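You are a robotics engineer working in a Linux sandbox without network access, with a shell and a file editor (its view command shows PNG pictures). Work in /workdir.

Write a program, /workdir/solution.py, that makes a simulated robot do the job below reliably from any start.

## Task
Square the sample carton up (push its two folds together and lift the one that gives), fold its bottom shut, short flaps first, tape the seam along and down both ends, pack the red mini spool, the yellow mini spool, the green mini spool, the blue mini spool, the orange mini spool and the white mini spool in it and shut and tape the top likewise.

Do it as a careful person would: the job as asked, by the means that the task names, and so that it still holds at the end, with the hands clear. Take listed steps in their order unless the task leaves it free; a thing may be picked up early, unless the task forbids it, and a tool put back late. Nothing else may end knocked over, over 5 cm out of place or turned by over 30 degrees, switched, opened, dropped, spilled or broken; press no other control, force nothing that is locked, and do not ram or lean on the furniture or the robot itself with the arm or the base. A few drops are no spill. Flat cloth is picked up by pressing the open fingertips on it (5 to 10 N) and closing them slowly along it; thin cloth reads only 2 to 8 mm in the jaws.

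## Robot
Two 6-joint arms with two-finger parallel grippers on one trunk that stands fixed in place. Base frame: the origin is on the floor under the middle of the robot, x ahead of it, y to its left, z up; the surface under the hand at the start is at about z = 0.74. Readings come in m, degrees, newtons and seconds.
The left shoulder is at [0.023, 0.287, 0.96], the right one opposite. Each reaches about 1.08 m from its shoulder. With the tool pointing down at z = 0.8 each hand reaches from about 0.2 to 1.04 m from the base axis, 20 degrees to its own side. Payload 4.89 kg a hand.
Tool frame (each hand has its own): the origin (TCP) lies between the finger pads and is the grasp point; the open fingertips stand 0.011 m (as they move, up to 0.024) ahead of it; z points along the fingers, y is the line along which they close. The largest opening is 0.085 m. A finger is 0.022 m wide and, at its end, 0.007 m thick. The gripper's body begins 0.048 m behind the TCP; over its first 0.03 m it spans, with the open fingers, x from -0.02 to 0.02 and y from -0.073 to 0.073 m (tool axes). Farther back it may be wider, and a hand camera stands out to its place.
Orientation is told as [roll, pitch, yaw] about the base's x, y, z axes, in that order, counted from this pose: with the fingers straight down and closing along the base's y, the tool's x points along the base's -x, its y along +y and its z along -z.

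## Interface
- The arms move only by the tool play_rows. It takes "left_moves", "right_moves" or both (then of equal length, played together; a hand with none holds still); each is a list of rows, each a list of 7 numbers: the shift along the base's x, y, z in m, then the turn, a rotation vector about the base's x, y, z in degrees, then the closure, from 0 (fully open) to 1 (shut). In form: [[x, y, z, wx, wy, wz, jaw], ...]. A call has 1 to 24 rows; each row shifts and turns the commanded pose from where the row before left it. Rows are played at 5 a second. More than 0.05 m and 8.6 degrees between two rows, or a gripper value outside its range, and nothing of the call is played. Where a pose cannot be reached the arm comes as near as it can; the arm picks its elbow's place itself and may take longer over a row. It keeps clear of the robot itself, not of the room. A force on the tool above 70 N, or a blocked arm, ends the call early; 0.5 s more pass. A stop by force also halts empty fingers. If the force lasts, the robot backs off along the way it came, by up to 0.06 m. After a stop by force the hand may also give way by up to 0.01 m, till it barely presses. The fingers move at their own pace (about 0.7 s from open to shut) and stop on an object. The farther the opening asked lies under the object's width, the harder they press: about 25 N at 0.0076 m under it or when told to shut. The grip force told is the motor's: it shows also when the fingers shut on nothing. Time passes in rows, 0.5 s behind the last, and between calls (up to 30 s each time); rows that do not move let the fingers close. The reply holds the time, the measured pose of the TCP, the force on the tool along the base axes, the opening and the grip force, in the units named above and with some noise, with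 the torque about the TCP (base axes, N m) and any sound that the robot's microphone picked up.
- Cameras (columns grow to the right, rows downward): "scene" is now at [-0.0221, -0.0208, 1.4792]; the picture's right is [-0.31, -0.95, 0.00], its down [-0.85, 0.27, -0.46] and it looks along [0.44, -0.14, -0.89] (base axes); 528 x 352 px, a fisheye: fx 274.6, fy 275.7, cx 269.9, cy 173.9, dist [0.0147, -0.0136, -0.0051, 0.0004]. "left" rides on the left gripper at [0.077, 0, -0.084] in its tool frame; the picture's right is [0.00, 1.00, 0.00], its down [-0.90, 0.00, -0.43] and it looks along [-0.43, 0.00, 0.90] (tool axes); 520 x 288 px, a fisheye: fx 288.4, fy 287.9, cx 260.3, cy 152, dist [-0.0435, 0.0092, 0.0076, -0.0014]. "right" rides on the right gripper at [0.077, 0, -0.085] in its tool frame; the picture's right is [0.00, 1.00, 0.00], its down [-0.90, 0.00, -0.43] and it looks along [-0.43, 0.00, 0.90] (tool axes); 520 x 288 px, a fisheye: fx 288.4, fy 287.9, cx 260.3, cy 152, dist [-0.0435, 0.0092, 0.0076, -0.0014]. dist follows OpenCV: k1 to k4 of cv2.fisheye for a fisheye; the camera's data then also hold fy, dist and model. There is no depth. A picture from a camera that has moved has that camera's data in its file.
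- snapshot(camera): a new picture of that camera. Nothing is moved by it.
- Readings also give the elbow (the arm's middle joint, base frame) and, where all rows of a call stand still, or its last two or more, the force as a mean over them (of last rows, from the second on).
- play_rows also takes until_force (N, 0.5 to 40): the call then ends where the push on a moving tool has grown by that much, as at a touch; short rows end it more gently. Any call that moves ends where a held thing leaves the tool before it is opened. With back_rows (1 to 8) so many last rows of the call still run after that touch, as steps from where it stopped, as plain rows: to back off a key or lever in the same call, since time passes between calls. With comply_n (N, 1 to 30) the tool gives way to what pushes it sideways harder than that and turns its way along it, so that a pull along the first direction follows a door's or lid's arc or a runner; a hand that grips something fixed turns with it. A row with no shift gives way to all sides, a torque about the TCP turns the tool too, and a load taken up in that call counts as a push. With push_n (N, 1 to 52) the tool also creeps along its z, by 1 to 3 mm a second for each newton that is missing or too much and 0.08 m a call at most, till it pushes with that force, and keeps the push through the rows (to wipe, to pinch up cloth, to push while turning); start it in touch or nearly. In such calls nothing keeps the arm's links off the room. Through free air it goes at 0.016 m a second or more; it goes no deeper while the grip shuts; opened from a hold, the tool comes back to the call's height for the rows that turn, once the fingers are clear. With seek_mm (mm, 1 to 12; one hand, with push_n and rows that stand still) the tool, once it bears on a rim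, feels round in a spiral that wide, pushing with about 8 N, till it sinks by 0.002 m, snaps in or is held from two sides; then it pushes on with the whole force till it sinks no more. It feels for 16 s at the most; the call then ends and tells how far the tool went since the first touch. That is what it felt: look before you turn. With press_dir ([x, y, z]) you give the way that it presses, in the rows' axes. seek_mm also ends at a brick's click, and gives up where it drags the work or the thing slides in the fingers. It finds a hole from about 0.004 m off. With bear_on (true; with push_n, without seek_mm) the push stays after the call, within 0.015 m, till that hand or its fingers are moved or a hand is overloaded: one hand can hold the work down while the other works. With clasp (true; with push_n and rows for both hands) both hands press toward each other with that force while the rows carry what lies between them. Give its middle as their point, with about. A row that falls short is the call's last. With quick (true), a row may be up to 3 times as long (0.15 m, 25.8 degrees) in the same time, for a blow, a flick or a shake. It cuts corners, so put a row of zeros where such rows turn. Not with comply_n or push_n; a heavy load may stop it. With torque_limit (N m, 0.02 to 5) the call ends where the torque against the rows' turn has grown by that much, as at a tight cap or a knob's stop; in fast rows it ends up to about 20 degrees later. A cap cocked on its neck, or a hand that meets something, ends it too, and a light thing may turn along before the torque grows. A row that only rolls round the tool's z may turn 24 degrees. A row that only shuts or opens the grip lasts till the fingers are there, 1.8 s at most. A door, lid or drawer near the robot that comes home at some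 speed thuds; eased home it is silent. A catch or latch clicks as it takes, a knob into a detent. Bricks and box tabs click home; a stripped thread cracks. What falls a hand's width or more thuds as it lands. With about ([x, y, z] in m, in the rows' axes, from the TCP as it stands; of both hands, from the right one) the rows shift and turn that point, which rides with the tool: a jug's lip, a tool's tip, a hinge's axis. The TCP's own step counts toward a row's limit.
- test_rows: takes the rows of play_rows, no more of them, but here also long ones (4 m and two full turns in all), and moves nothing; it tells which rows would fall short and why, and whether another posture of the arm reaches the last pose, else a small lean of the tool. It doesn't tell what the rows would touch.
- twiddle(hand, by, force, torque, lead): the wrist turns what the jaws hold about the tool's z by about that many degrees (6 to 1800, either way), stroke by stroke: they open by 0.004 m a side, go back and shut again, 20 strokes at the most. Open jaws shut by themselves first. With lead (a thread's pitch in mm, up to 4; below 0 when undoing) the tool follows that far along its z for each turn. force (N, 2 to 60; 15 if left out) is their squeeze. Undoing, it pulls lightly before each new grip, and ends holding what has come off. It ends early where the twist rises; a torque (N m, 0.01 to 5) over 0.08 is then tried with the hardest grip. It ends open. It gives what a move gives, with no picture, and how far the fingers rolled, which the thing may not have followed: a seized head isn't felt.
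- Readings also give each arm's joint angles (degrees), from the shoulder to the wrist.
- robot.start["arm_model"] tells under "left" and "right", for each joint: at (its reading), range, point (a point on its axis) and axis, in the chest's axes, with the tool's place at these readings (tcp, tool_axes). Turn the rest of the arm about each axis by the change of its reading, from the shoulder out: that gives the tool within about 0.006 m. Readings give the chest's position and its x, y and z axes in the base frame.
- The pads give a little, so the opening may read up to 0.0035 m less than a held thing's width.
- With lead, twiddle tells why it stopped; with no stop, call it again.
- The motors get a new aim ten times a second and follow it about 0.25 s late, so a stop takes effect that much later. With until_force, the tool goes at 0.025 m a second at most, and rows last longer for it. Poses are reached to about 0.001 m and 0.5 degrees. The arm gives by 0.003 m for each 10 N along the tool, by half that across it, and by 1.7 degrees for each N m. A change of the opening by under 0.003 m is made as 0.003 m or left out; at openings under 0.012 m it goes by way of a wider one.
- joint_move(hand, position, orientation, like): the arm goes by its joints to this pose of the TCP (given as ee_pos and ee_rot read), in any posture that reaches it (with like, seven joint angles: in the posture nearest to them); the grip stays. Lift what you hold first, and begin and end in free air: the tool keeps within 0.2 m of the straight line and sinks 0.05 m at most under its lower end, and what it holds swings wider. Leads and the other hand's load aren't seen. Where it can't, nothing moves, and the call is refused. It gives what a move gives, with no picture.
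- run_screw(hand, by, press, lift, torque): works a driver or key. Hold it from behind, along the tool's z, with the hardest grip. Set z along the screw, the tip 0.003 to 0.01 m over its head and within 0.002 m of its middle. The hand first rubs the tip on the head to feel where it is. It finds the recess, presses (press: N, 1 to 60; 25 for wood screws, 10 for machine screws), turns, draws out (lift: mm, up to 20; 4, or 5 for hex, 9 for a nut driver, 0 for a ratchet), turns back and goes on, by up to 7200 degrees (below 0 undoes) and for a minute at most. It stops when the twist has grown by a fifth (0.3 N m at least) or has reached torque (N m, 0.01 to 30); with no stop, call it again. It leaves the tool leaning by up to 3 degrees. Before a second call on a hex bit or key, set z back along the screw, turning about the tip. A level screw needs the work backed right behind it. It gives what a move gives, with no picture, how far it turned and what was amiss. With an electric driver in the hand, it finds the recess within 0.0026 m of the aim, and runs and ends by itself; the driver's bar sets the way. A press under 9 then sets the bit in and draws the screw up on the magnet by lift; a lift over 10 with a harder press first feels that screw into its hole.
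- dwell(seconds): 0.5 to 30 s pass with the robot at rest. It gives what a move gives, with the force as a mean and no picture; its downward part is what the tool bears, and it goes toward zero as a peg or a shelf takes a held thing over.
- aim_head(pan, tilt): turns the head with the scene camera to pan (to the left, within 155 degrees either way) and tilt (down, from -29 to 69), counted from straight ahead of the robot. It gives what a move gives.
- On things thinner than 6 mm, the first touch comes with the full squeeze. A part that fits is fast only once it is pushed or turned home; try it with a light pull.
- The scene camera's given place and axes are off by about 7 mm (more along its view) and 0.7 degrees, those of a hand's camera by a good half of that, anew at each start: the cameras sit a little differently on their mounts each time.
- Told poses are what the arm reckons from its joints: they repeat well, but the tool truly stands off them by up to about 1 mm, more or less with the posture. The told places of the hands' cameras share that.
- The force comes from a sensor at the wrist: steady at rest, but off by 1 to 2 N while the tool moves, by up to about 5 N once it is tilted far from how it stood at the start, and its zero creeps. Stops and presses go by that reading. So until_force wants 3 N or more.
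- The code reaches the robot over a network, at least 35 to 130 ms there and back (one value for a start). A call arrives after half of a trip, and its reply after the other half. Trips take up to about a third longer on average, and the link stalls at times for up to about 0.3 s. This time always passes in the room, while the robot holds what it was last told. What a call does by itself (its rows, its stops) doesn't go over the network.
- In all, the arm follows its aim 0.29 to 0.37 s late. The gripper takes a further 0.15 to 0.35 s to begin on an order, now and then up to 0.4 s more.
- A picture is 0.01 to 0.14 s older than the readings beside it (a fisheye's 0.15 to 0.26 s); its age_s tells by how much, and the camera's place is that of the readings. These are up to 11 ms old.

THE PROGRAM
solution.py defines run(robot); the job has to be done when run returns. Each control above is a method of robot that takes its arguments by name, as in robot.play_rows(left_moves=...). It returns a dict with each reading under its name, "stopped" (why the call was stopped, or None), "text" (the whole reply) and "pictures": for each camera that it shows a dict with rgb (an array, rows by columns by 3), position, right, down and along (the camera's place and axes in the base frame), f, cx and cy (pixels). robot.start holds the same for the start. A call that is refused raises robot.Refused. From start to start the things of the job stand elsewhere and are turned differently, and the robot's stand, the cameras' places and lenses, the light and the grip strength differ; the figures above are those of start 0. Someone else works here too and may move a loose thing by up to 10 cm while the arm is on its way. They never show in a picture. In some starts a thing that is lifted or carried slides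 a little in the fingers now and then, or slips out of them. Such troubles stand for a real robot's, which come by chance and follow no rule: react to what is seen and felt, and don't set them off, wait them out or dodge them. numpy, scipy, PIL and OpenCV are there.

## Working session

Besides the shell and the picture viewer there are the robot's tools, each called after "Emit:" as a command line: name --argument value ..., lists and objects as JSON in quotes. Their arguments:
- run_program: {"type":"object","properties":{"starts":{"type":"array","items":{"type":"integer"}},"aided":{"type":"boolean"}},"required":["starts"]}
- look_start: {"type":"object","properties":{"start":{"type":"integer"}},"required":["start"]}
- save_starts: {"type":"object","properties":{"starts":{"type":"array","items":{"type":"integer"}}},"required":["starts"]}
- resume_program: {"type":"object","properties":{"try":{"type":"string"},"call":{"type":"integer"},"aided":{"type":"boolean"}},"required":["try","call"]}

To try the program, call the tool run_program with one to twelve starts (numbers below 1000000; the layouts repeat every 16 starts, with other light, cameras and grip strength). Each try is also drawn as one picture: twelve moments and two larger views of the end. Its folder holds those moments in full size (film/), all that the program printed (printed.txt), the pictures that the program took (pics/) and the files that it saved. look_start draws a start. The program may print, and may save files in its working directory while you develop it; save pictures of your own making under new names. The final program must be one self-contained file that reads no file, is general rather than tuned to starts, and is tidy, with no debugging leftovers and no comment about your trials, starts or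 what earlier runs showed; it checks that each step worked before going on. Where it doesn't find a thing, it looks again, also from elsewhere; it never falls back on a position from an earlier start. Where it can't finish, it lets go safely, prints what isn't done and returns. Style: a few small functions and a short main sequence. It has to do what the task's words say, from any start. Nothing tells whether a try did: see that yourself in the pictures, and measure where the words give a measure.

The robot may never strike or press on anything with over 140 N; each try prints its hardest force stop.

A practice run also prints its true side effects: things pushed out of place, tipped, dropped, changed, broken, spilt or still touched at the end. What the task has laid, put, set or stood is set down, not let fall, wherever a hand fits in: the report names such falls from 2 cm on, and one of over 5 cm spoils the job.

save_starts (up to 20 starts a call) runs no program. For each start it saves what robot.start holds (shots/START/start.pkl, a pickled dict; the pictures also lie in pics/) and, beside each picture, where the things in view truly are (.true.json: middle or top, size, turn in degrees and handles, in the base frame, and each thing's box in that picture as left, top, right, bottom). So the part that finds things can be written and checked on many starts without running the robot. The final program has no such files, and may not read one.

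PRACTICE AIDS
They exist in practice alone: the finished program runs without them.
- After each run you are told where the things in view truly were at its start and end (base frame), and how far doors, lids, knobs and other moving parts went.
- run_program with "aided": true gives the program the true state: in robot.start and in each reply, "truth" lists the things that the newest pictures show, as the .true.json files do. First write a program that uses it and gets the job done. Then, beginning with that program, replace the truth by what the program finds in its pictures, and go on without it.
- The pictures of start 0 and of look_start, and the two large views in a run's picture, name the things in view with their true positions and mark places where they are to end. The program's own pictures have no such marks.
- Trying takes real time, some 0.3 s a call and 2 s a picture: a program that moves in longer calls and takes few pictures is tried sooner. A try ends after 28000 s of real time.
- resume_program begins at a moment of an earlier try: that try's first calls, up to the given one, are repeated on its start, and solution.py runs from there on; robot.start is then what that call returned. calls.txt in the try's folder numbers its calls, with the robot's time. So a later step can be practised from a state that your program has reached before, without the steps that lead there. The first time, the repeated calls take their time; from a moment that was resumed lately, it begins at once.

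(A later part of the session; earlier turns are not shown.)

```bash
cd /workdir && cat src/20_vision.py
```

```text
# ---------------------------------------------------------------- fitting outlines to pictures

class View:
    """A picture whose colours, as logarithms, can be read along rays; NaN where it shows nothing."""

    def __init__(self, picture):
        self.camera = Pose(vec(*picture["position"]),
                           vec(picture["right"], picture["down"], picture["along"]).T)
        self.focus, self.middle = vec(picture["f"], picture["fy"]), vec(picture["cx"], picture["cy"])
        self.lens = [*picture["dist"][::-1], 1]
        self.image = np.log(cv2.GaussianBlur(np.float32(picture["rgb"]), (0, 0), 0.7) + 30)

    def hide(self, polygons):
        cv2.fillPoly(self.image, list(np.int32(polygons)), (np.nan,) * 3)

    def pixels(self, rays):
        aside = np.hypot(rays[..., 0], rays[..., 1]) + 1e-9
        angle = np.minimum(np.arctan2(aside, rays[..., 2]), 1.4)
        scale = angle * np.polyval(self.lens, angle ** 2) / aside
        return np.float32(rays[..., :2] * scale[..., None] * self.focus + self.middle)

    def read(self, rays):
        return cv2.remap(self.image, self.pixels(rays), None, cv2.INTER_LINEAR, borderValue=(np.nan,) * 3)

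    def colours(self, points):
        return self.read(self.camera.local(points)[None])[0]


# An outline is an array of samples. Each has a point, the way out of the thing, a direction
# along which it must be seen more than along that way, and weights for the change of colour.
DARK, BROWN, RED, PALE = vec(1, 1, 1), vec(-9, 12, 0), vec(-6, 6, 0), vec(6, 0, -6)


def line(start, end, outward, weights, count, seen=9 * Z):
    return vec(*[(start + (end - start) * t, outward, seen, weights)
                 for t in (np.arange(count) + 0.5) / count])


def circle(count):
    return vec(*[turn(Z, a) @ X for a in np.arange(count) * 360 / count])


def ring(middle, radius, weights, count):
    return vec(*[(middle + out * radius, out, 9 * Z, weights) for out in circle(count)])


def drum(middle, radius, half, weights, count):
    """The edges of a cylinder along z; only those on its silhouette count in a view."""
    rims = [(middle + out * radius + end * half, unit(out + end), unit(out - end), weights)
            for out in circle(count) for end in (Z, -Z)]
    flanks = [(middle + out * radius + Z * half * t, out, np.cross(out, Z) * np.tan(np.pi / count), weights)
              for out in circle(count) for t in (-0.6, 0, 0.6)]
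    return vec(*rims, *flanks)


def polygon(corners, weights, pitch):
    """The edges of a level face whose corners run anticlockwise."""
    return np.concatenate([line(a, b, unit(np.cross(b - a, Z)), weights, round(np.linalg.norm(b - a) / pitch))
                           for a, b in zip(corners, np.roll(corners, -1, axis=0))])


def block(middle, half, weights, pitch, axes=np.eye(3)):
    """The twelve edges of a block; only those on its silhouette count in a view."""
    faces = unit(np.linalg.inv(axes).T)
    edges = []
    for i, j, k in ((0, 1, 2), (1, 2, 0), (2, 0, 1)):
        for a, b in ((1, 1), (1, -1), (-1, 1), (-1, -1)):
            centre = middle + a * half[j] * axes[j] + b * half[k] * axes[k]
            outward, seen = a * faces[j] + b * faces[k], a * faces[j] - b * faces[k]
            edges.append(line(centre - half[i] * axes[i], centre + half[i] * axes[i], unit(outward), weights,
                              round(2 * half[i] / pitch) or 1, seen / np.linalg.norm(outward)))
    return np.concatenate(edges)


def placed(outline, pose):
    return np.concatenate([pose.at(outline[:, :1]), outline[:, 1:3] @ pose.R.T, outline[:, 3:]], axis=1)


def match(views, outline, places, axes, reach):
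    """Scores poses by the changes of colour between both sides of the outline, so far from it."""
    points, outward, seen, weights = outline.transpose(1, 0, 2)
    total, count, wanted = np.zeros((3, len(places)))
    for view in views:
        for part in np.array_split(np.arange(len(places)), 1 + len(places) // 2000):
            rays = points - np.einsum("pi,pij->pj", view.camera.p - places[part], axes[part])[:, None]
            shown = np.abs((rays * outward).sum(-1)) < np.abs((rays * seen).sum(-1))
            into = axes[part].transpose(0, 2, 1) @ view.camera.R
            change = view.read((rays + outward * reach) @ into) - view.read((rays - outward * reach) @ into)
            change = np.where(shown, (change * weights).sum(-1), np.nan)
            total[part] += np.nansum(change / (1 + np.abs(change)), axis=1)
            count[part] += np.isfinite(change).sum(axis=1)
            wanted[part] = shown.sum(axis=1)
    return total / np.maximum(count, 0.7 * wanted + 1)


def lattice(counts):
    ticks = [np.arange(-n, n + 1) for n in np.ceil(counts)]
    return np.stack(np.meshgrid(*ticks), axis=-1).reshape(-1, len(ticks))


def fit(views, outline, pose, spans, step, reach=0.002):
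    """The best pose of an outline and its score, searched from coarse to fine.

    spans are the three shifts and three turns, in the given pose's axes, that are searched."""
    size = np.linalg.norm(outline[:, 0, :2], axis=1).max()
    units = np.repeat([1, np.degrees(1 / size)], 3)
    cells = lattice(spans / units / step)
    while True:
        moves = cells * units * step
        places = pose.at(moves[:, :3])
        axes = pose.R @ Rotation.from_rotvec(np.radians(moves[:, 3:])).as_matrix()
        scores = match(views, outline, places, axes, max(step, reach))
        best = np.argsort(-scores)[:60]
        if step < reach / 4:
            return Pose(places[best[0]], axes[best[0]]), scores[best[0]]
        cells = np.unique((2 * cells[best, None] + lattice(np.sign(spans))).reshape(-1, 6), axis=0)
        step /= 2


def best_fit(views, guesses, spans, step, reach=0.002):
    """The pose, score and name of the best of several guesses, each a name, an outline and a pose."""
    return max(((*fit(views, outline, pose, spans, step, reach), name) for name, outline, pose in guesses),
               key=lambda found: found[1])


# ---------------------------------------------------------------- the things' outlines

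def pad_outline(side):
    corners = vec([-0.0096, 0.0425, -0.011], [-0.0096, 0.0425, 0.009], [0.0096, 0.0425, 0.009],
                  [0.0096, 0.05, 0.009], [0.0096, 0.05, 0.004]) * (1, side, 1)
    outward = unit(vec([-1, -side, 0], [0, -side, 1], [1, 0, 1], [1, side, 0]))
    return np.concatenate([line(a, b, out, DARK, count)
                           for a, b, out, count in zip(corners, corners[1:], outward, (6, 8, 6, 3))])


PADS = np.concatenate([pad_outline(1), pad_outline(-1)])
FINGER_IN_PICTURE = vec((0, 288), (0, 235), (80, 215), (105, 175), (150, 175), (172, 225), (155, 288))
TABLE_CORNER = np.concatenate([line(0 * X, -1.2 * Y, -X, vec(-3, 1, 0), 30),
                               line(0 * X, 0.5 * X, Y, vec(-3, 1, 0), 15)])

# A spool, from the middle of its top; its black flange looks white where a lamp glares on it.
SPOOL_SHELL = np.concatenate([ring(0 * Z, SPOOL_RADIUS, DARK, 12), vec(*[
    (out * SPOOL_RADIUS - Z * SPOOL_HEIGHT, unit(out - Z), unit(out + Z), DARK) for out in circle(10)])])
SPOOL_LOOKS = (np.concatenate([SPOOL_SHELL, ring(0 * Z, 0.0225, -DARK, 10), ring(0 * Z, 0.0135, DARK, 10)]),
               np.concatenate([SPOOL_SHELL, ring(0 * Z, 0.006, DARK, 10)]))


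def lying_flange(reach):
    """The thin +x flange of a spool that lies on its side, for matching at this reach."""
    outer = [(out * SPOOL_RADIUS + Z * (0.018 + reach / 2), unit(out + Z), unit(out - Z), DARK) for out in circle(16)]
    inner = [(out * SPOOL_RADIUS + Z * (0.0176 - reach), -Z, 9 * X, DARK) for out in circle(16)[6:11]]
    return placed(vec(*outer, *inner), Pose(Z * (SPOOL_RADIUS - SPOOL_HEIGHT), turn(Y, 90)))


LYING_SPOOL = np.concatenate([placed(lying_flange(0.0015), level((0, 0), 0, end)) for end in (0, 180)])

# The gun's frame has its origin in the handle, x toward the roller and z up as the gun lies.
GUN_HEIGHT, GUN_MIDDLE = 0.029, X * 0.08
HUB, HUB_RADIUS = vec(0.13, 0.027, 0.0265), 0.0367
ROLLER, ROLLER_RADIUS = vec(0.235, -0.032, 0), 0.012
HANDLE = block(X * 0.0075, (0.0675, 0.0095, 0.016), RED, 0.012)
ROLL = drum(HUB * (1, 1, 0), 0.053, 0.024, -PALE, 20)
PLATE = polygon(vec(*[(x, y, -0.029) for x, y in ((0.053, -0.014), (0.186, -0.028), (0.234, -0.041),
                                                  (0.244, -0.026), (0.16, 0.041), (0.053, 0.042))]), PALE, 0.016)
GUN = np.concatenate([HANDLE, ring(HUB, HUB_RADIUS, RED, 24)])
GUN_UNDERSIDE = np.concatenate([PLATE, HANDLE[HANDLE[:, 0, 0] < 0.05], ROLL[ROLL[:, 0, 1] > 0.04]])
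GUN_ON_EDGE = np.concatenate([HANDLE, ROLL])
EDGEWISE = np.column_stack([-Y, Z, -X])     # the gun's axes with the roll up and the roller toward -y
# The ways in which a dropped gun comes to rest over a place on the table, with their outlines.
LYING, OVERTURNED, STANDING, ON_BACK, ON_BELLY = (Pose(-R @ GUN_MIDDLE, R).height(z) for R, z in (
    (np.eye(3), GUN_HEIGHT), (turn(Y, -4) @ turn(X, 180), 0.021), (turn(X, 131) @ EDGEWISE, 0.169),
    (turn(X, 201) @ EDGEWISE, 0.032), (turn(X, -6.4) @ EDGEWISE, 0.018)))
GUN_RESTS = [(rest, placed(outline, rest)) for rest, outline in (
    (LYING, GUN), (OVERTURNED, GUN_UNDERSIDE),
    (STANDING, GUN_ON_EDGE), (ON_BACK, GUN_ON_EDGE), (ON_BELLY, GUN_ON_EDGE))]
HUB_RING = np.concatenate([ring(0 * Z, HUB_RADIUS + offset, weights, 20)
                           for offset, weights in ((0, RED), (0.0007, DARK), (-0.0007, -DARK))])


class Form:
    """A shape that the carton takes: the height of its frame over the table, and its outlines."""

    def __init__(self, height, *outlines):
        self.height, self.outlines = height, outlines
        self.low, self.high = outlines[0][:, 0].min(axis=0), outlines[0][:, 0].max(axis=0)


def tube_form(angle):
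    """The lying carton, opened by an angle; the frame is under the middle of the lowest wall."""
    rising = turn(X, 90 - angle) @ Z
    card = CARD * rising[2]
    return Form(0.0, block(Z * CARD + rising * WIDTH, (RIM, LENGTH + card, WIDTH + card), BROWN, 0.02,
                           vec(X, Y, rising)))


def box_form(low, high, skews=(0,)):
    middle, half = (vec(*low) + high) / 2, (high - vec(*low)) / 2
    return Form(-low[2], *[block(middle, half, BROWN, 0.02, vec(turn(Z, skew) @ X, Y, Z)) for skew in skews])


def standing_form(below, above, skews=(0,)):
    end = LENGTH + CARD - 0.002 * (above == RIM)    # the short flaps stand lower: an open end looks shorter
    return box_form((-WIDTH - CARD, -end, -below), (WIDTH + CARD, end, above), skews)


TUBES = {tube_form(angle): angle for angle in (2, 14, 26, 38, 50, 60, 69, 77, 84, 90, 96)}
FLAT = next(iter(TUBES))
OPEN_ENDED = standing_form(RIM, RIM, (0, -8, -4, 4, 8))
UPTURNED, UPRIGHT, SHUT = standing_form(RIM, LID), standing_form(LID, RIM), standing_form(LID, LID)
ON_END = box_form((-RIM, -WIDTH - CARD, -LENGTH - CARD), (LID, WIDTH + CARD, LENGTH + CARD))
SEAM = np.concatenate([line(vec(aside, -0.11, LID), vec(aside, 0.11, LID), X * np.sign(aside), 3 * DARK, 30)
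                       for aside in (-0.0012, 0.0012)])


# ---------------------------------------------------------------- finding the things

class Scene:
    """Looks for the things and keeps where they were last seen."""

    def __init__(self, arms):
        self.arms = arms
        self.camera_errors = {"scene": 0 * X}
        self.table = self.form = self.carton = self.carton_view = self.floor = self.gun = None
        self.work = self.packing = self.gun_home = self.gun_rest = None     # chosen by look_round
        self.expected = []                # what may have become of the carton since it was seen
        self.spools, self.packed = {}, []
        self.just_taped = False           # a strip is laid, but the gun is not put back yet
        self.slots = [vec(across, along, 0) for along in (-0.067, 0.067, 0.0) for across in (-0.035, 0.035)]

    def view(self, camera, picture=None, tool=None):
        view = View(picture or self.arms.picture(camera))
        error = self.camera_errors[camera]
        if camera in HANDS:
            error = (tool or self.arms.measured(camera)).R @ error
            view.hide([FINGER_IN_PICTURE, FINGER_IN_PICTURE * (-1, 1) + (view.image.shape[1], 0)])
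        view.camera = view.camera.shift(-error)
        return view

    def look_at(self, hand, target, distance, heading=0.0, leans=range(0, 60, 5)):
        """A view from a hand that looks down at a place, as steeply as the arm reaches."""
        back = vec(0.077, 0, -0.084) + vec(-0.36, 0, 0.93) * distance
        axes = [turn(Z, heading) @ turn(Y, -lean) @ DOWN for lean in leans]
        poses = [Pose(target - R @ back, R, OPEN) for R in axes]
        pose = next((pose for pose in poses if reaches(hand, pose)), within_reach(hand, poses[0]))
        self.arms.stay_near(**{hand: pose})
        return self.view(hand)

    def calibrate(self, hand, shots):
        """Tells from the fingertips in its pictures how far a hand's camera sits off its told place."""
        views = [View(picture) for picture, _ in shots]
        for view, (_, tool) in zip(views, shots):
            view.camera = tool.relate(view.camera)
        pads, score = fit(views, PADS, level((0, 0), 0), (0.014, 0.014, 0.018, 0, 0, 0), 0.002, 0.0007)
        self.camera_errors[hand] = pads.p * (score > 0.3)

    def survey(self, aside=0.0, hands=HANDS):
        """Views of the whole table from either hand."""
        shots = {hand: [] for hand in hands}
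        for x, y in ((0.52, 0.02), (0.63, 0.2), (0.74, 0.1)):
            places = {"left": vec(x - aside, y + aside, 1.1), "right": vec(x - aside, -0.4 - y - aside, 1.1)}
            self.arms.travel(**{hand: within_reach(hand, Pose(places[hand], DOWN, OPEN)) for hand in hands})
            for hand in hands:
                shots[hand].append((self.arms.picture(hand), self.arms.measured(hand)))
        for hand in set(hands) - set(self.camera_errors):
            self.calibrate(hand, shots[hand])
        return {hand: [self.view(hand, *shot) for shot in shots[hand]] for hand in hands}

    def find_everything(self):
        for aside in (0.0, 0.06, 0.12):
            left, right = self.survey(aside).values()
            self.table, table_score = fit(left[:2] + right[:1], TABLE_CORNER, level((0.57, 0.33), TABLE),
                                          (0.2, 0.25, 0, 0, 0, 10), 0.025, 0.005)
            self.carton, carton_score = fit([left[0], right[0], right[2]], FLAT.outlines[0],
                                            self.table.carry(level((0.24, -0.52), 0)),
                                            (0.16, 0.25, 0, 0, 0, 60), 0.016, 0.005)
            self.gun, gun_score = fit(right, GUN, self.table.carry(level((0.17, -0.92), GUN_HEIGHT)),
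                                      (0.18, 0.25, 0, 0, 0, 70), 0.012, 0.004)
            self.form = FLAT
            self.find_spools(left)
            if min(table_score, carton_score, gun_score) > 0.27 and len(self.spools) == len(COLOURS):
                return
        raise Trouble("not all things were found")

    def find_spools(self, views):
        """Notes, by their colours, the spools that stand or lie on the table."""
        def rate(outline, reach, heading=0):
            return match(views, outline, places, np.broadcast_to(turn(Z, heading), (len(places), 3, 3)), reach)

        places = self.table.at(vec(0.255, -0.405, SPOOL_HEIGHT) + lattice((82, 132, 0)) * 0.003)
        places = places[self.carton_gap(places - Z * SPOOL_HEIGHT) > 0.015]
        flanges = [rate(lying_flange(0.004), 0.004, heading) for heading in range(0, 360, 18)]
        scores = np.max([*(rate(look, 0.0025) for look in SPOOL_LOOKS), *np.minimum(flanges[:10], flanges[10:])], axis=0)
        wanted, found = [colour for colour in COLOURS if colour not in self.packed], []
        while len(found) < len(wanted) and scores.max() > 0.25:
            found.append(places[scores.argmax()])
            scores[apart(places, found[-1]) < 0.05] = 0
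        misfit = np.zeros((len(wanted), len(found)))
        for column, place in enumerate(found):
            colours = np.concatenate([view.colours(place + circle(12) * 0.018) for view in views])
            tint = np.nanmedian(-np.diff(colours), axis=0)
            misfit[:, column] = [np.sum((tint - COLOURS[colour]) ** 2) for colour in wanted]
        self.spools = {wanted[row]: found[column] for row, column in zip(*linear_sum_assignment(misfit))}

    def spool(self, colour):
        """Where a spool stands; it is searched for if that isn't known."""
        for aside in (0.0, -0.1, 0.08):
            if colour not in self.spools:
                self.arms.park("right")
                self.find_spools(self.survey(aside, ("left",))["left"])
        if colour not in self.spools:
            raise Trouble(f"the {colour} spool was not found")
        return self.spools[colour]

    def spool_under(self, hand, place):
        """The pose of a spool that is expected under a hand, and whether it stands upright."""
        views, expected = [self.view(hand)], level(place, place[2])
        spool, score, _ = best_fit(views, [(None, look, expected) for look in SPOOL_LOOKS],
                                   (0.025, 0.025, 0, 0, 0, 0), 0.002, 0.0015)
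        lying, lying_score = fit(views, LYING_SPOOL, expected, (0.025, 0.025, 0, 0, 0, 90), 0.002, 0.0015)
        if lying_score > max(score, 0.4):
            return lying, False
        if score < 0.3:
            raise Trouble("the spool is not where it was")
        return spool, True

    def expect(self, form, place):
        self.expected.append((form, place.height(TABLE + form.height)))

    def find_carton(self):
        """Tells which of its last seen and its expected forms the carton has, and where it is."""
        forms = TUBES if self.form in TUBES else [self.form]
        guesses = [(form, self.carton) for form in forms] + self.expected
        likely, place = guesses[-1]
        top = max(form.height + form.high[2] for form, _ in guesses)
        heading, lean = (place.heading, 25) if likely in TUBES else (0, 0)
        if self.arms.on_lid:
            heading, lean, guesses = 90, 15, guesses[-1:]
        else:
            self.arms.park("left")
        guesses = [(form, outline, pose) for form, pose in guesses for outline in form.outlines]
        for distance, aside, span, spin, enough in ((0.4, 0, 0.12, 20, 0.27), (0.47, -35, 0.22, 60, 0.24),
                                                    (0.47, 25, 0.22, 60, 0.2)):
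            self.carton_view = self.look_at("right", place.height(TABLE + top / 2).p, distance + top / 3,
                                            heading + aside, range(lean, 60, 5))
            pose, score, form = best_fit([self.carton_view], guesses, (span, span, 0, 0, 0, spin), 0.014)
            if self.arms.on_lid:
                pose, score = fit([self.carton_view], SEAM, pose, (0.025, 0, 0, 0, 0, 10), 0.001, 0.0012)
            if score > enough:
                self.form, self.carton, self.expected = form, pose, []
                return form
        raise Trouble("the carton was not found")

    def new_in_carton(self):
        """The cells of the open carton's floor that a spool has come to cover since the last call."""
        def floor(error=0):
            return self.carton_view.colours(self.carton.at(cells + error + Z * (0.03 - LID))).reshape(73, 51, 3)

        def changed(now):
            now = now - np.nanmedian(now - before, axis=(0, 1))
            change = np.maximum(now - cv2.dilate(before, None), cv2.erode(before, None) - now)
            return cells[change.max(axis=-1).ravel() > 0.15]

        cells = lattice((25, 36, 0)) * 0.003
        before, self.floor = floor() if self.floor is None else self.floor, floor()
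        covered = min((changed(floor(error)) for error in lattice((4, 5, 0)) * 0.003), key=len)
        log('    new cells', len(covered))
        return covered if len(covered) > 200 else None

    def check_tape(self):
        """Looks from both ends whether the seam and the end walls are yellower than the card beside."""
        spots = vec(*[(0, along, LID) for along in np.linspace(-0.112, 0.112, 17)],
                    *[(0, end * (LENGTH + CARD), LID - down) for end in (-1, 1) for down in (0.02, 0.03, 0.04)])
        taped = np.zeros(len(spots), bool)
        for hand, end, heading, lean in (("right", -1, 90, 35), ("left", 1, -20, 35),
                                         ("right", -1, 105, 15), ("left", 1, -55, 20)):
            view = self.look_at(hand, self.carton.at((0, end * 0.07, 0.03)), 0.33, heading, range(lean, 60, 5))
            tints = vec(*[view.colours(self.carton.at(spots + X * across)) @ (1, 0, -1)
                          for across in (-0.01, 0.01, -0.045, 0.045)])
            facing = (spots[:, 2] == LID) | (spots[:, 1] * end > 0)
            log('    tape', hand, (tints[:2].mean(axis=0) - tints[2:].mean(axis=0))[facing][-3:].round(2), (100*(tints[:2].mean(axis=0) - tints[2:].mean(axis=0))[:17]).round())
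            taped |= facing & (tints[:2].mean(axis=0) - tints[2:].mean(axis=0) > 0.07)
            self.arms.park(hand)
            if taped.all():
                return
        raise Trouble("the tape does not cover the seam and both ends")

    @property
    def clear_height(self):
        """The height of a TCP that carries a spool over the carton and all else that it works with."""
        return TABLE + max(self.form.height + self.form.high[2], SPOOL_HEIGHT) + 0.055

    def carton_gap(self, points):
        local = self.carton.local(points)
        return np.maximum(self.form.low - local, local - self.form.high).max(axis=-1)

    def gun_under_hand(self, expected, enough):
        gun, score = fit([self.view("right")], GUN, expected, (0.1, 0.1, 0, 0, 0, 20), 0.008)
        return gun if score > enough else None

    def find_gun(self):
        """Searches the table for the gun, from afar and then closely, however it rests."""
        def search(views, place, spans):
            guesses = [(rest, outline, level(place, TABLE)) for rest, outline in GUN_RESTS]
            return best_fit(views, guesses, (*spans, 0, 0, 0, 180), 0.014)

        for spot, heading in (((0.27, -0.87), 0), ((0.45, -0.8), 0), ((0.35, -0.45), 50)):
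            place = self.table.at((*spot, 0))
            found, score, _ = search([self.look_at("right", place, 0.58, heading)], place, (0.3, 0.38))
            if score > 0.24:
                views = [self.look_at("right", found.p, 0.48, heading + aside) for aside in (-25, 25)]
                found, score, rest = search(views, found.p, (0.16, 0.16))
                if score > 0.3:
                    return found.carry(rest)
        raise Trouble("the gun was not found")

    def gun_in_hand(self, grasp):
        """The tool's pose in the gun's frame, which was about the given one."""
        tool = self.arms.measured("right").jaws(0)
        hub = tool.carry(grasp.relate(Pose(HUB, np.eye(3))))
        seen, score = fit([self.view("right")], HUB_RING, hub, (0.024, 0.002, 0.02, 0, 12, 0), 0.002, 0.0007)
        if score < 0.4:
            raise Trouble("the gun does not sit well in the hand")
        grasp = seen.relate(tool).shift(HUB)
        return grasp.shift(-Y * grasp.p[1])
```

```bash
cd /workdir && cat src/30_steps.py
```

```text
# ---------------------------------------------------------------- squaring and turning the carton

def side_hand(side, tilt, lean):
    """Axes of a hand at the +y (side 1) or -y side: camera outward, tilted out, leant toward -x."""
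    return turn(Y, -lean) @ turn(X, -side * tilt) @ turn(Z, -side * 90) @ DOWN


def at_folds(flat, left_angle, right_angle, bite, right_tilt=None):
    """Both hands in the folds, when these stand at such angles round the crease on the table."""
    crease = vec(0, -LENGTH, 0.0035)
    left = crease + turn(X, left_angle) @ Y * 2 * LENGTH
    right = crease - turn(X, -right_angle) @ Y * 2 * WIDTH
    inward = unit(right - left) * bite
    left_tilt = np.interp(left_angle, [0, 3, 15], [6, 17, 40])
    right_tilt = right_tilt or np.interp(right_angle, [30, 60, 75], [10, 28, 42])
    R = turn(X, -left_tilt) @ side_hand(1, 0, 30)
    return (flat.carry(tip_at(left + inward + R[:, 2] * 0.0045, R, 0, -0.011, -0.0065)),
            flat.carry(tip_at(right - inward, side_hand(-1, right_tilt, 0), 0.06, -0.011)))


def open_tube(arms, flat, angle):
    """Pushes the folds together, lifts the right one and bends on past square, for it springs back."""
    def lead(stations, step):
        arms.go(*zip(*(at_folds(flat, *station) for station in stations)), step=step, spin=5)

    angle, gap = (2, 0.012) if angle < 10 else (angle - 6, 0.025)
    left, right = at_folds(flat, 0, angle, -gap)
    arms.travel(left=left.shift(Z * 0.06), right=right.shift(Z * 0.06), over=0.98)
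    arms.rebase(*HANDS)
    arms.go(left, right, step=0.012)
    if angle == 2:
        lead([(0, 2, 0), (0, 1.4, 0.018)], 0.003)
        lead([(0, 6, 0.018)], 0.002)
    lead([(0, b, bite) for b, bite in ((8, 0.015), (12, 0.009), (16, 0.006), (20, 0.005), (32, 0.002))
          if b >= angle] or [(0, angle, 0.002)], 0.005)
    rise = [(0, b, 0.002) for b in range(35, 61, 5) if b > angle]
    over = [(a, 60 + a / 3.6, 0.002) for a in range(3, 55, 3)]
    lead(rise + over, 0.012)
    arms.wait(30)                     # the creases set while they are held
    back = [(a, b, 0.002, 42) for a, b in ((45, 81), (36, 84), (24, 86), (15, 85), (8, 82), (3, 79), (2, 74))]
    lead(back + [(2, 68, -0.01, 42), (3, 62, -0.02, 42)], 0.01)


def quarter_turn(arms, start, end, half_gap, depth, below):
    """Clasps the carton between both hands and tips it away from the robot by a right angle.

    start and end are frames at its middle with y from hand to hand; depth and below are its
    extents from there along +x and -z at the start."""
    def hands(frame, lean, gap):
        return [frame.carry(tip_at(side * gap * Y, side_hand(side, 48, lean), OPEN, -0.011))
                for side in (1, -1)]

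    tight, loose = half_gap - 0.0025, half_gap + 0.025
    left, right = hands(start, 52, loose)
    arms.travel(left=left, right=right, over=start.p[2] + 0.17)
    unloaded = arms.force("left") - arms.force("right")
    arms.go(*hands(start, 52, tight), step=0.005)
    if (arms.force("left") - arms.force("right") - unloaded) @ start.R[:, 1] < 5:
        raise Trouble("the hands did not get hold of the carton")
    path = []
    for angle in range(0, 91, 5):
        lift = TABLE + 0.02 + vec(depth, 0, below) @ turn(Y, angle)[:, 2]
        path.append(hands(blend(start, end, angle / 90).height(lift), 52 - angle, tight))
    arms.go(*zip(*path), step=0.012)
    arms.go(*zip(hands(end, -38, tight), hands(end, -38, loose)), step=0.005)
    arms.go(*hands(end.shift(Z * 0.08), 0, loose))


def slide_by_flap(arms, box, target):
    """Slides the open carton to another place and heading by one of its upright long flaps."""
    grasp = Pose(vec(-WIDTH - CARD / 2, 0, RIM - 0.008), turn(Z, -90) @ DOWN, 0.05)
    arms.travel(right=box.carry(grasp), over=box.p[2] + RIM + 0.05)
    if not 0.002 < arms.grip("right", 0) < 0.007:
        raise Trouble("the hand missed the flap")
    path = [blend(box, target, t) for t in np.linspace(0, 1, 13)[1:]]
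    arms.go(right=[frame.carry(grasp.jaws(0)) for frame in path], step=0.015, spin=5)
    arms.grip("right", 0.04)
    arms.shift("right", Z * 0.06)


# ---------------------------------------------------------------- folding the flaps

def on_flap(crease, out, angle, radius, R, opening, finger=0, clear=0.0):
    """Fingertips on the outside of a flap that is folded in from upright by an angle."""
    swing = turn(np.cross(out, Z), angle)
    normal = swing @ out
    return tip_on(crease + swing @ Z * radius + normal * (CARD + clear), normal, R, opening, finger)


FOLDING = {"left": side_hand(1, 40, 0), "right": turn(Y, -15) @ turn(Z, 180) @ DOWN}


def fold_short_flaps(arms, box):
    """Folds both short flaps against each other; the open right hand ends up holding both."""
    def left(angle, clear=0.0):
        radius = np.interp(angle, [0, 45, 90], [0.073, 0.066, 0.045])
        return box.carry(on_flap(vec(0, LENGTH, SHORT_CREASE), Y, angle, radius,
                                 FOLDING["left"], 0, clear=clear))

    def right(angle, clear=0.0):
        radius = np.interp(angle, [0, 45, 90], [0.073, 0.07, 0.074])
        return box.carry(on_flap(vec(0, -LENGTH, SHORT_CREASE), -Y, angle, radius,
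                                 FOLDING["right"], OPEN, 1, clear))

    arms.travel(left=left(0, 0.025), right=right(0, 0.025), over=box.p[2] + RIM + 0.05)
    late = range(54, 95, 10)
    angles = [(a, a) for a in range(0, 46, 9)] + [(a, 45) for a in late] + [(94, a) for a in late]
    arms.go([left(a) for a, _ in angles], [right(a) for _, a in angles], step=0.012)


def fold_long_flaps(arms, box):
    """Folds the long flaps over the held short ones; the open left hand ends up holding both.

    A push on one flap would shove the light carton away, so the left hand pinches its flap and
    turns it about the crease, which also anchors the carton while the right hand folds the other."""
    def pinch(angle, opening=0.0, back=0.0):
        swing = turn(Y, -angle)
        place = vec(WIDTH, LENGTH - 0.01 + back, LONG_CREASE) + swing @ vec(CARD / 2, 0, 0.068)
        return box.carry(Pose(place, side_hand(1, 62, angle), opening))

    def left(angle, clear=0.0):
        radius = np.interp(angle, [20, 90], [0.065, 0.039])
        return box.carry(on_flap(vec(WIDTH, 0.07, LONG_CREASE), X, angle, radius,
                                 FOLDING["left"], OPEN, 1, clear))

    def right(angle, clear=0.0):
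        crease = vec(-WIDTH, np.interp(angle, [40, 90], [0, -0.04]), LONG_CREASE)
        radius = np.interp(angle, [0, 50, 90], [0.074, 0.06, 0.055])
        return box.carry(on_flap(crease, -X, angle, radius, FOLDING["right"], OPEN, clear=clear))

    along = box.R[:, 1]
    away = arms.goal["left"].shift(along * 0.06 + Z * 0.03).jaws(0.04)
    arms.go(left=[away, pinch(0, 0.04, 0.05), pinch(0, 0.04)])
    if not 0.002 < arms.grip("left", 0) < 0.007:
        raise Trouble("the hand missed the long flap")
    arms.go(left=[pinch(a) for a in range(5, 61, 5)], step=0.008)
    arms.go(right=[arms.goal["right"].shift(Z * 0.12), right(0, 0.02).shift(Z * 0.045), right(0, 0.02)])
    arms.go(right=[right(a) for a in range(0, 91, 10)] + [right(90, -0.007)], step=0.01)
    arms.go(left=[pinch(a) for a in range(55, 29, -5)])
    arms.grip("left", 0.02)
    arms.go(left=[pinch(30, 0.02, 0.05), left(15, 0.01).shift(along * 0.085), left(15, 0.01)], step=0.02)
    unloaded = arms.force("left")
    arms.go(left=[left(a) for a in range(20, 91, 10)] + [left(90, -0.014)], step=0.012)
    arms.shift("right", Z * 0.1)
    arms.press("left", -Z, 22, 0.012, unloaded)
    arms.on_lid = True


# ---------------------------------------------------------------- handling the gun

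GUN_GRASP = Pose(vec(0.046, 0, 0), turn(Y, -44) @ turn(Z, 180) @ DOWN, 0.0)
GUN_CORNERS = vec(*[(x, y, z) for z in (-0.028, 0.028) for x, y in
                    ((-0.06, 0), (0.09, 0.066), (0.125, 0.081), (0.175, 0.065), (0.247, -0.025), (0.24, -0.044))])


def gun_holds():
    """Grasps in the gun's frame, each with whether it is firm enough to turn the gun over by."""
    for face in (np.eye(3), turn(X, 180)):
        yield Pose(GUN_GRASP.p, face @ GUN_GRASP.R, 0.06), True
        for lean, roll in ((20, 180), (0, 180), (0, 0), (-25, 0), (-45, 0)):
            yield Pose(X * -0.018, face @ turn(Y, -lean) @ turn(Z, roll) @ DOWN, 0.07), False
    for axle, out, firm, ways in ((HUB * (1, 1, 0), 0.034, True, ((-100, 1), (-100, -1), (160, 1), (60, -1))),
                                  (ROLLER, 0.0, False, ((-50, 1), (-50, -1), (-20, 1), (30, -1)))):
        for angle, side in ways:
            outward = turn(Z, angle) @ X
            R = np.column_stack([np.cross(outward, side * Z), side * Z, -outward])
            yield Pose(axle + outward * out, R, OPEN), firm


def grip_gun(arms, grasp):
    arms.rebase("right")
    arms.go(right=grasp, step=0.015)
    if arms.grip("right", 0) < 0.017:
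        raise Trouble("the hand missed the gun")


def plan_gun_move(scene, stray, target):
    """The hand's poses that bring the gun to a target, just over the table all the way; or None."""
    arrived = stray.shift(target.at(GUN_MIDDLE) - stray.at(GUN_MIDDLE))
    way = [blend(a, b, t) for a, b in ((stray, arrived), (arrived, target)) for t in np.linspace(0, 1, 13)]
    way = [stray, *(gun.shift(Z * (TABLE + 0.015 - gun.at(GUN_CORNERS)[:, 2].min())) for gun in way), target]
    gaps = [scene.carton_gap(gun.at(GUN_CORNERS) * (1, 1, 0) + Z * TABLE).min() for gun in way]
    if min(gaps) < min(gaps[0] - 0.005, 0.005):
        return None
    for grasp, firm in gun_holds():
        path = [gun.carry(grasp) for gun in way]
        slides = stray.R[2] @ target.R[2] > 0.99 and abs(path[0].R[2, 1]) < 0.2
        if (firm or slides) and all(room_round(scene, "right", pose) > 0 for pose in path):
            return path
    return None


def move_gun(arms, scene, path):
    arms.travel(right=path[0].back(0.07), over=scene.clear_height + 0.03)
    grip_gun(arms, path[0])
    arms.held = Load("right")
    arms.go(right=[pose.jaws(0) for pose in path], step=0.015, spin=6)
    arms.release("right", path[-1].opening)
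    arms.go(right=path[-1].back(0.07), step=0.02)


def draw_gun_closer(arms, scene, stray, place):
    """Presses the fingertips on the roll and draws the gun toward a place."""
    roll = stray.at(HUB * (1, 1, 0))
    over, way = roll + Z * (roll[2] - TABLE + 0.015), unit((place - roll) * (1, 1, 0)) * 0.16
    for short, lean, heading in product((0, 0.02, 0.04), (20, 35, 50), (0, 25, -25, 50, 75)):
        tips = tip_on(over - X * short, Z, turn(Z, heading) @ turn(Y, -lean) @ turn(Z, 145) @ DOWN, 0)
        if all(room_round(scene, "right", tips.shift(way * t - Z * 0.025)) > 0 for t in (0, 0.5, 1)):
            break
    else:
        raise Trouble("the gun is out of reach")
    arms.travel(right=tips)
    arms.press("right", -Z, 20, 0.045)
    arms.shift("right", way, step=0.012)
    arms.shift("right", Z * 0.06)


def locate_gun(arms, scene):
    """Finds a lost gun and, grasp by grasp, gets it to lie or stand as the hand takes it for work."""
    place = level(scene.work.p + vec(0.06, -0.41, 0), TABLE)
    spins = [place.spin(degrees) for degrees in (0, 40, -40, 80, -80, 120, -120, 160, -160)]
    targets = [spin.carry(rest) for spin in spins for rest in (LYING, level((0, 0), 0, 20).carry(STANDING))]
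    targets += [spin.carry(rest) for spin in spins for rest in (OVERTURNED, ON_BACK, ON_BELLY)]
    for _ in range(8):
        gun = scene.find_gun()
        better = list(takewhile(lambda target: rows_needed(gun, target, 0.1, 25) > 1, targets))
        if len(better) < 2 or rows_needed(gun, scene.gun_rest, 0.1, 25) == 1:
            return gun
        path = next(filter(None, (plan_gun_move(scene, gun, target) for target in better)), None)
        if path:
            move_gun(arms, scene, path)
        else:
            draw_gun_closer(arms, scene, gun, place.p)
    raise Trouble("the gun could not be set right")


def take_gun(arms, scene):
    gun, scene.gun = scene.gun, None
    for enough in (0.45, 0.4, 0.35, 0.3):
        expected = gun or locate_gun(arms, scene)
        arms.travel(right=expected.carry(GUN_GRASP.shift(Z * 0.1)).jaws(OPEN), over=scene.clear_height)
        gun = scene.gun_under_hand(expected, enough)
        if gun and apart(gun.p, expected.p) < 0.02:
            grip_gun(arms, gun.carry(GUN_GRASP).jaws(0.05))
            arms.held = Load("right", scene.gun_rest.carry(GUN_GRASP).jaws(0.05), GUN_GRASP.local(GUN_CORNERS))
            arms.shift("right", Z * 0.05, step=0.015)
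            return
    raise Trouble("the hand did not get hold of the gun")


def return_gun(arms, scene, place, grasp=GUN_GRASP):
    arms.set_down("right", place.carry(grasp).jaws(0.05), scene.clear_height - 0.02)
    scene.gun = place


# ---------------------------------------------------------------- taping

TAIL = 0.08                           # how far the roller runs down each end


def steady_carton(arms, box):
    """The left hand holds the carton down beside the seam."""
    aside = box.carry(tip_on(vec(0.06, 0.01, LID), Z, turn(Z, -65) @ side_hand(1, 45, 0), 0.04))
    arms.on_lid = False
    arms.travel(left=aside.shift(Z * 0.025), over=aside.p[2] + 0.025)
    unloaded = arms.force("left")
    arms.go(left=aside.shift(Z * -0.011), step=0.006)
    arms.press("left", -Z, 22, 0.02, unloaded)


def tape_seam(arms, scene):
    """Rolls one strip up the far end, along the seam and down the near end, and cuts it."""
    def roller(along, up, slope):
        """The tool pose with the roller's axis there and the handle at this slope."""
        R = turn(X, slope) @ EDGEWISE
        return box.carry(Pose(vec(0, along, up) - R @ ROLLER, R).carry(grasp))

    def lay(*stations, step):
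        arms.sounds = ""
        arms.go(right=[roller(*station) for station in stations], step=step)
        if "rip" not in arms.sounds:
            raise Trouble("no tape came off the roll")

    box, grasp = scene.carton, GUN_GRASP
    along = box.R[:, 1]
    end, top = LENGTH + CARD + ROLLER_RADIUS, LID + ROLLER_RADIUS
    if not arms.on_lid:
        steady_carton(arms, box)
    ready = roller(-end - 0.04, LID - TAIL + 0.03, 100)
    low = ready.shift(Z * (TABLE + LID - box.p[2]))
    arms.travel(right=low.shift(vec(-0.05, -0.23, 0)), over=TABLE + 0.04)    # swings it round clear of the carton
    arms.go(right=[low, ready], step=0.025)
    grasp, unloaded = scene.gun_in_hand(grasp), arms.force("right")
    arms.rebase("right")
    arms.go(right=roller(-end - 0.009, LID - TAIL, 100), step=0.01)
    box = box.shift(along * (arms.press("right", along, 4, 0.033, unloaded) - 0.015))
    lay((-end + 0.008, LID, 100), (-end + 0.009, top - 0.003, 97), (-end + 0.017, top - 0.0025, 94),
        (-end + 0.025, top - 0.005, 90), step=0.003)
    box = box.shift(-Z * arms.press("right", -Z, 10, 0.008, unloaded))
    lay((-0.07, top - 0.005, 82), step=0.005)
    grasp = scene.gun_in_hand(grasp)
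    if arms.on_lid:
        steady_carton(arms, box)
    lay((0.03, top - 0.006, 68), (end - 0.016, top - 0.0075, 47), step=0.008)
    grasp = scene.gun_in_hand(grasp)
    arms.go(right=[roller(end - 0.005, top - 0.008, 41), roller(end + 0.001, LID, 35),
                   roller(end + 0.001, LID - 0.006, 32)], step=0.005)
    wall = end - 0.001 - arms.press("right", -along, 5.5, 0.021, unloaded)
    lay((wall, LID - TAIL, 32), step=0.003)
    arms.go(right=[roller(end + 0.02, LID - TAIL + 0.02, 40), roller(end + 0.07, top + 0.04, 65)])
    if "snap" not in arms.sounds.split("rip")[-1]:
        raise Trouble("the tape was not cut")
    arms.shift("left", Z * 0.06)
    return grasp


# ---------------------------------------------------------------- handling the spools

SPOOL_GRIP, HOVER = 0.027, 0.075      # heights of the TCP over a spool's foot, and over the grasp
SPOOL_SQUEEZE = 0.009                 # how far under a spool's width the jaws are driven
SPOOL_RELEASE, SPOOL_APPROACH = 0.062, 0.074
PACKING_LEAN = 15
LEANS = PACKING_LEAN, 25, -25, -35, -45
# Balls that enclose a hand, as their middles in the tool's frame and their radii.
HAND_BALLS = vec(*[(0, side * y, z, radius) for side in (1, -1) for y, z, radius in
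                   ((0.04, 0.003, 0.012), (0.045, -0.022, 0.015), (0.052, -0.06, 0.024))],
                 (0, 0, -0.1, 0.047), (0, 0, -0.17, 0.05), (0, 0, -HAND, 0.06), (0.08, 0, -0.092, 0.028))


def spool_grasp(place, heading, lean, foot=TABLE):
    """A hand round an upright spool, with its wrist leant back from the heading."""
    return Pose(vec(*place[:2], foot + SPOOL_GRIP), turn(Z, heading) @ turn(Y, -lean) @ DOWN, SPOOL_APPROACH)


def room_round(scene, hand, grasp, colour=None):
    """How far a hand stays from all but what it takes; -1 where the arm doesn't reach."""
    if not reaches(hand, grasp, grasp.shift(Z * HOVER)):
        return -1
    balls = np.vstack([grasp.at(HAND_BALLS[:, :3]), *wrist_joints(hand, grasp)])
    spools = [np.maximum(apart(balls, top) - SPOOL_RADIUS, balls[:, 2] - top[2])
              for other, top in scene.spools.items() if other != colour]
    _, beside, above = scene.table.local(balls).T
    furniture = np.maximum(0.012 - beside, above - 0.14)       # it may stand higher than the table
    gaps = np.min([scene.carton_gap(balls), above, furniture, *spools], axis=0)
    return (gaps - np.append(HAND_BALLS[:, 3], (0.06, 0.075))).min()


def choose_hold(scene, colour, places, hands=("left",), leans=(PACKING_LEAN,)):
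    """The hand, heading and lean that suit a spool at all these places, or None."""
    for lean in leans:
        for hand in hands:
            room = {heading: min(room_round(scene, hand, spool_grasp(place, heading, lean), colour)
                                 for place in places) for heading in range(-180, 180, 10)}
            roomy = [heading for heading in room if room[heading] > 0.003]
            if roomy:       # with room to spare, the wrist stays on the robot's side of the spool
                return hand, max(roomy, key=lambda heading: min(room[heading], 0.012)
                                 + 0.01 * np.sign(lean) * np.cos(np.radians(heading))), lean
    return None


def in_the_way(scene, places):
    """Whether spools at these places would meet the carton, or the hands that work on it."""
    work, flat = scene.work, scene.carton
    lanes = [(scene.carton.p, scene.packing.p, 0.2)]
    if scene.form is not UPRIGHT:
        lanes += [(scene.carton.p, work.p, 0.215), (work.at((0.02, 0, 0)), work.at((0.01, 0.235, 0)), 0.085)]
    if scene.form in TUBES:
        lanes += [(flat.at((-0.1, 0.14, 0)), flat.at((-0.02, 0.14, 0)), 0.078)]
    return np.any([apart(places, start, end) < width for start, end, width in lanes], axis=0)


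def free_spots(scene, colour, near):
    """Places out of the way from which the left hand can pack a spool, the nearest first."""
    spots = scene.table.at(vec(0.195, -0.205, SPOOL_HEIGHT) + lattice((15, 16, 0)) * 0.01)
    crowded = [apart(spots, top) < 0.078 for other, top in scene.spools.items() if other != colour]
    unsafe = [in_the_way(scene, spots + error) for error in circle(4) * 0.008]
    spots = sorted(spots[~np.any(crowded + unsafe, axis=0)], key=lambda spot: apart(spot, near))
    return (spot for spot in spots if choose_hold(scene, colour, [spot, spot + X * 0.008]))


def hover(arms, scene, hand, grasp):
    arms.park(*set(HANDS) - {hand})
    arms.travel(**{hand: grasp.shift(Z * HOVER).jaws(OPEN)}, over=scene.clear_height)


def grip_spool(arms, hand, grasp, width=2 * SPOOL_RADIUS):
    arms.rebase(hand)
    arms.go(**{hand: [grasp.shift(Z * 0.05), grasp]}, step=0.012)
    if abs(arms.grip(hand, width - SPOOL_SQUEEZE) - width) > 0.006:
        raise Trouble("the hand missed the spool")
    arms.held = Load(hand, grasp)


def stand_spool_up(arms, scene, colour, lying):
    """Sets a lying spool on a flange or, failing that, lays it where that can be done next."""
    across = [(end, lean, lean - 82 * np.sign(lean), 2 * SPOOL_RADIUS)
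              for lean in (40, -50, 30, -40, 20) for end in (0, 180)]
    by_flanges = [(end, lean, lean, SPOOL_HEIGHT) for lean in LEANS for end in (90, -90)]
    for (end, first, last, width), hand in product(across + by_flanges, HANDS):
        grasp = spool_grasp(lying.p, lying.heading + end, first).jaws(width + 0.02)
        if room_round(scene, hand, grasp) <= 0:
            continue
        for spot in free_spots(scene, colour, scene.table.at((0.1, -0.15, 0))):
            hold = choose_hold(scene, colour, [spot], (hand,), (last,))
            if hold:
                hover(arms, scene, hand, grasp)
                grip_spool(arms, hand, grasp, width)
                arms.set_down(hand, spool_grasp(spot, *hold[1:], TABLE + 0.002), scene.clear_height)
                scene.spools[colour] = spot
                return


def take_spool(arms, scene, colour, hand, heading, lean):
    place = scene.spools.pop(colour)
    hover(arms, scene, hand, spool_grasp(place, heading, lean))
    spool, upright = scene.spool_under(hand, place)
    if not upright:
        stand_spool_up(arms, scene, colour, spool)
        raise Trouble(f"the {colour} spool lay on its side")
    grip_spool(arms, hand, spool_grasp(spool.p, heading, lean))


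def set_spool_aside(arms, scene, colour):
    place = scene.spools[colour]
    for spot in free_spots(scene, colour, place):
        hold = choose_hold(scene, colour, [place, spot], HANDS, LEANS)
        if hold:
            take_spool(arms, scene, colour, *hold)
            arms.set_down(hold[0], spool_grasp(spot, *hold[1:]), scene.clear_height)
            scene.spools[colour] = spot
            return
    raise Trouble(f"there is no way to move the {colour} spool")


def put_in_slot(arms, scene):
    """Sets the held spool down in the lowest slot, with the camera toward the carton's middle."""
    box, slot = scene.carton, min(scene.slots, key=lambda slot: slot[2])
    heading = box.heading + np.degrees(np.arctan2(0.9 * np.sign(slot[1] or -1), np.sign(slot[0])))
    floor = TABLE + CARD * (2 if slot[1] else 1) + slot[2]
    end = spool_grasp(box.at(slot), heading, PACKING_LEAN, floor).jaws(arms.goal["left"].opening)
    entry = end.shift(box.R @ slot * (-0.3, -0.3, 0) + Z * 0.055)
    way_in = [entry.height(scene.clear_height), entry, end.shift(Z * 0.048)]
    arms.travel(left=way_in[0], over=scene.clear_height)
    arms.rebase("left")
    arms.go(left=way_in, step=0.02)
    arms.go(left=end, step=0.008)
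    if slot[2] > SPOOL_HEIGHT:
        arms.press("left", -Z, 4, slot[2] + 0.01)
    arms.release("left", SPOOL_RELEASE)
    slot[2] += SPOOL_HEIGHT
    arms.go(left=[pose.jaws(SPOOL_RELEASE) for pose in way_in[::-1]], step=0.02)
```

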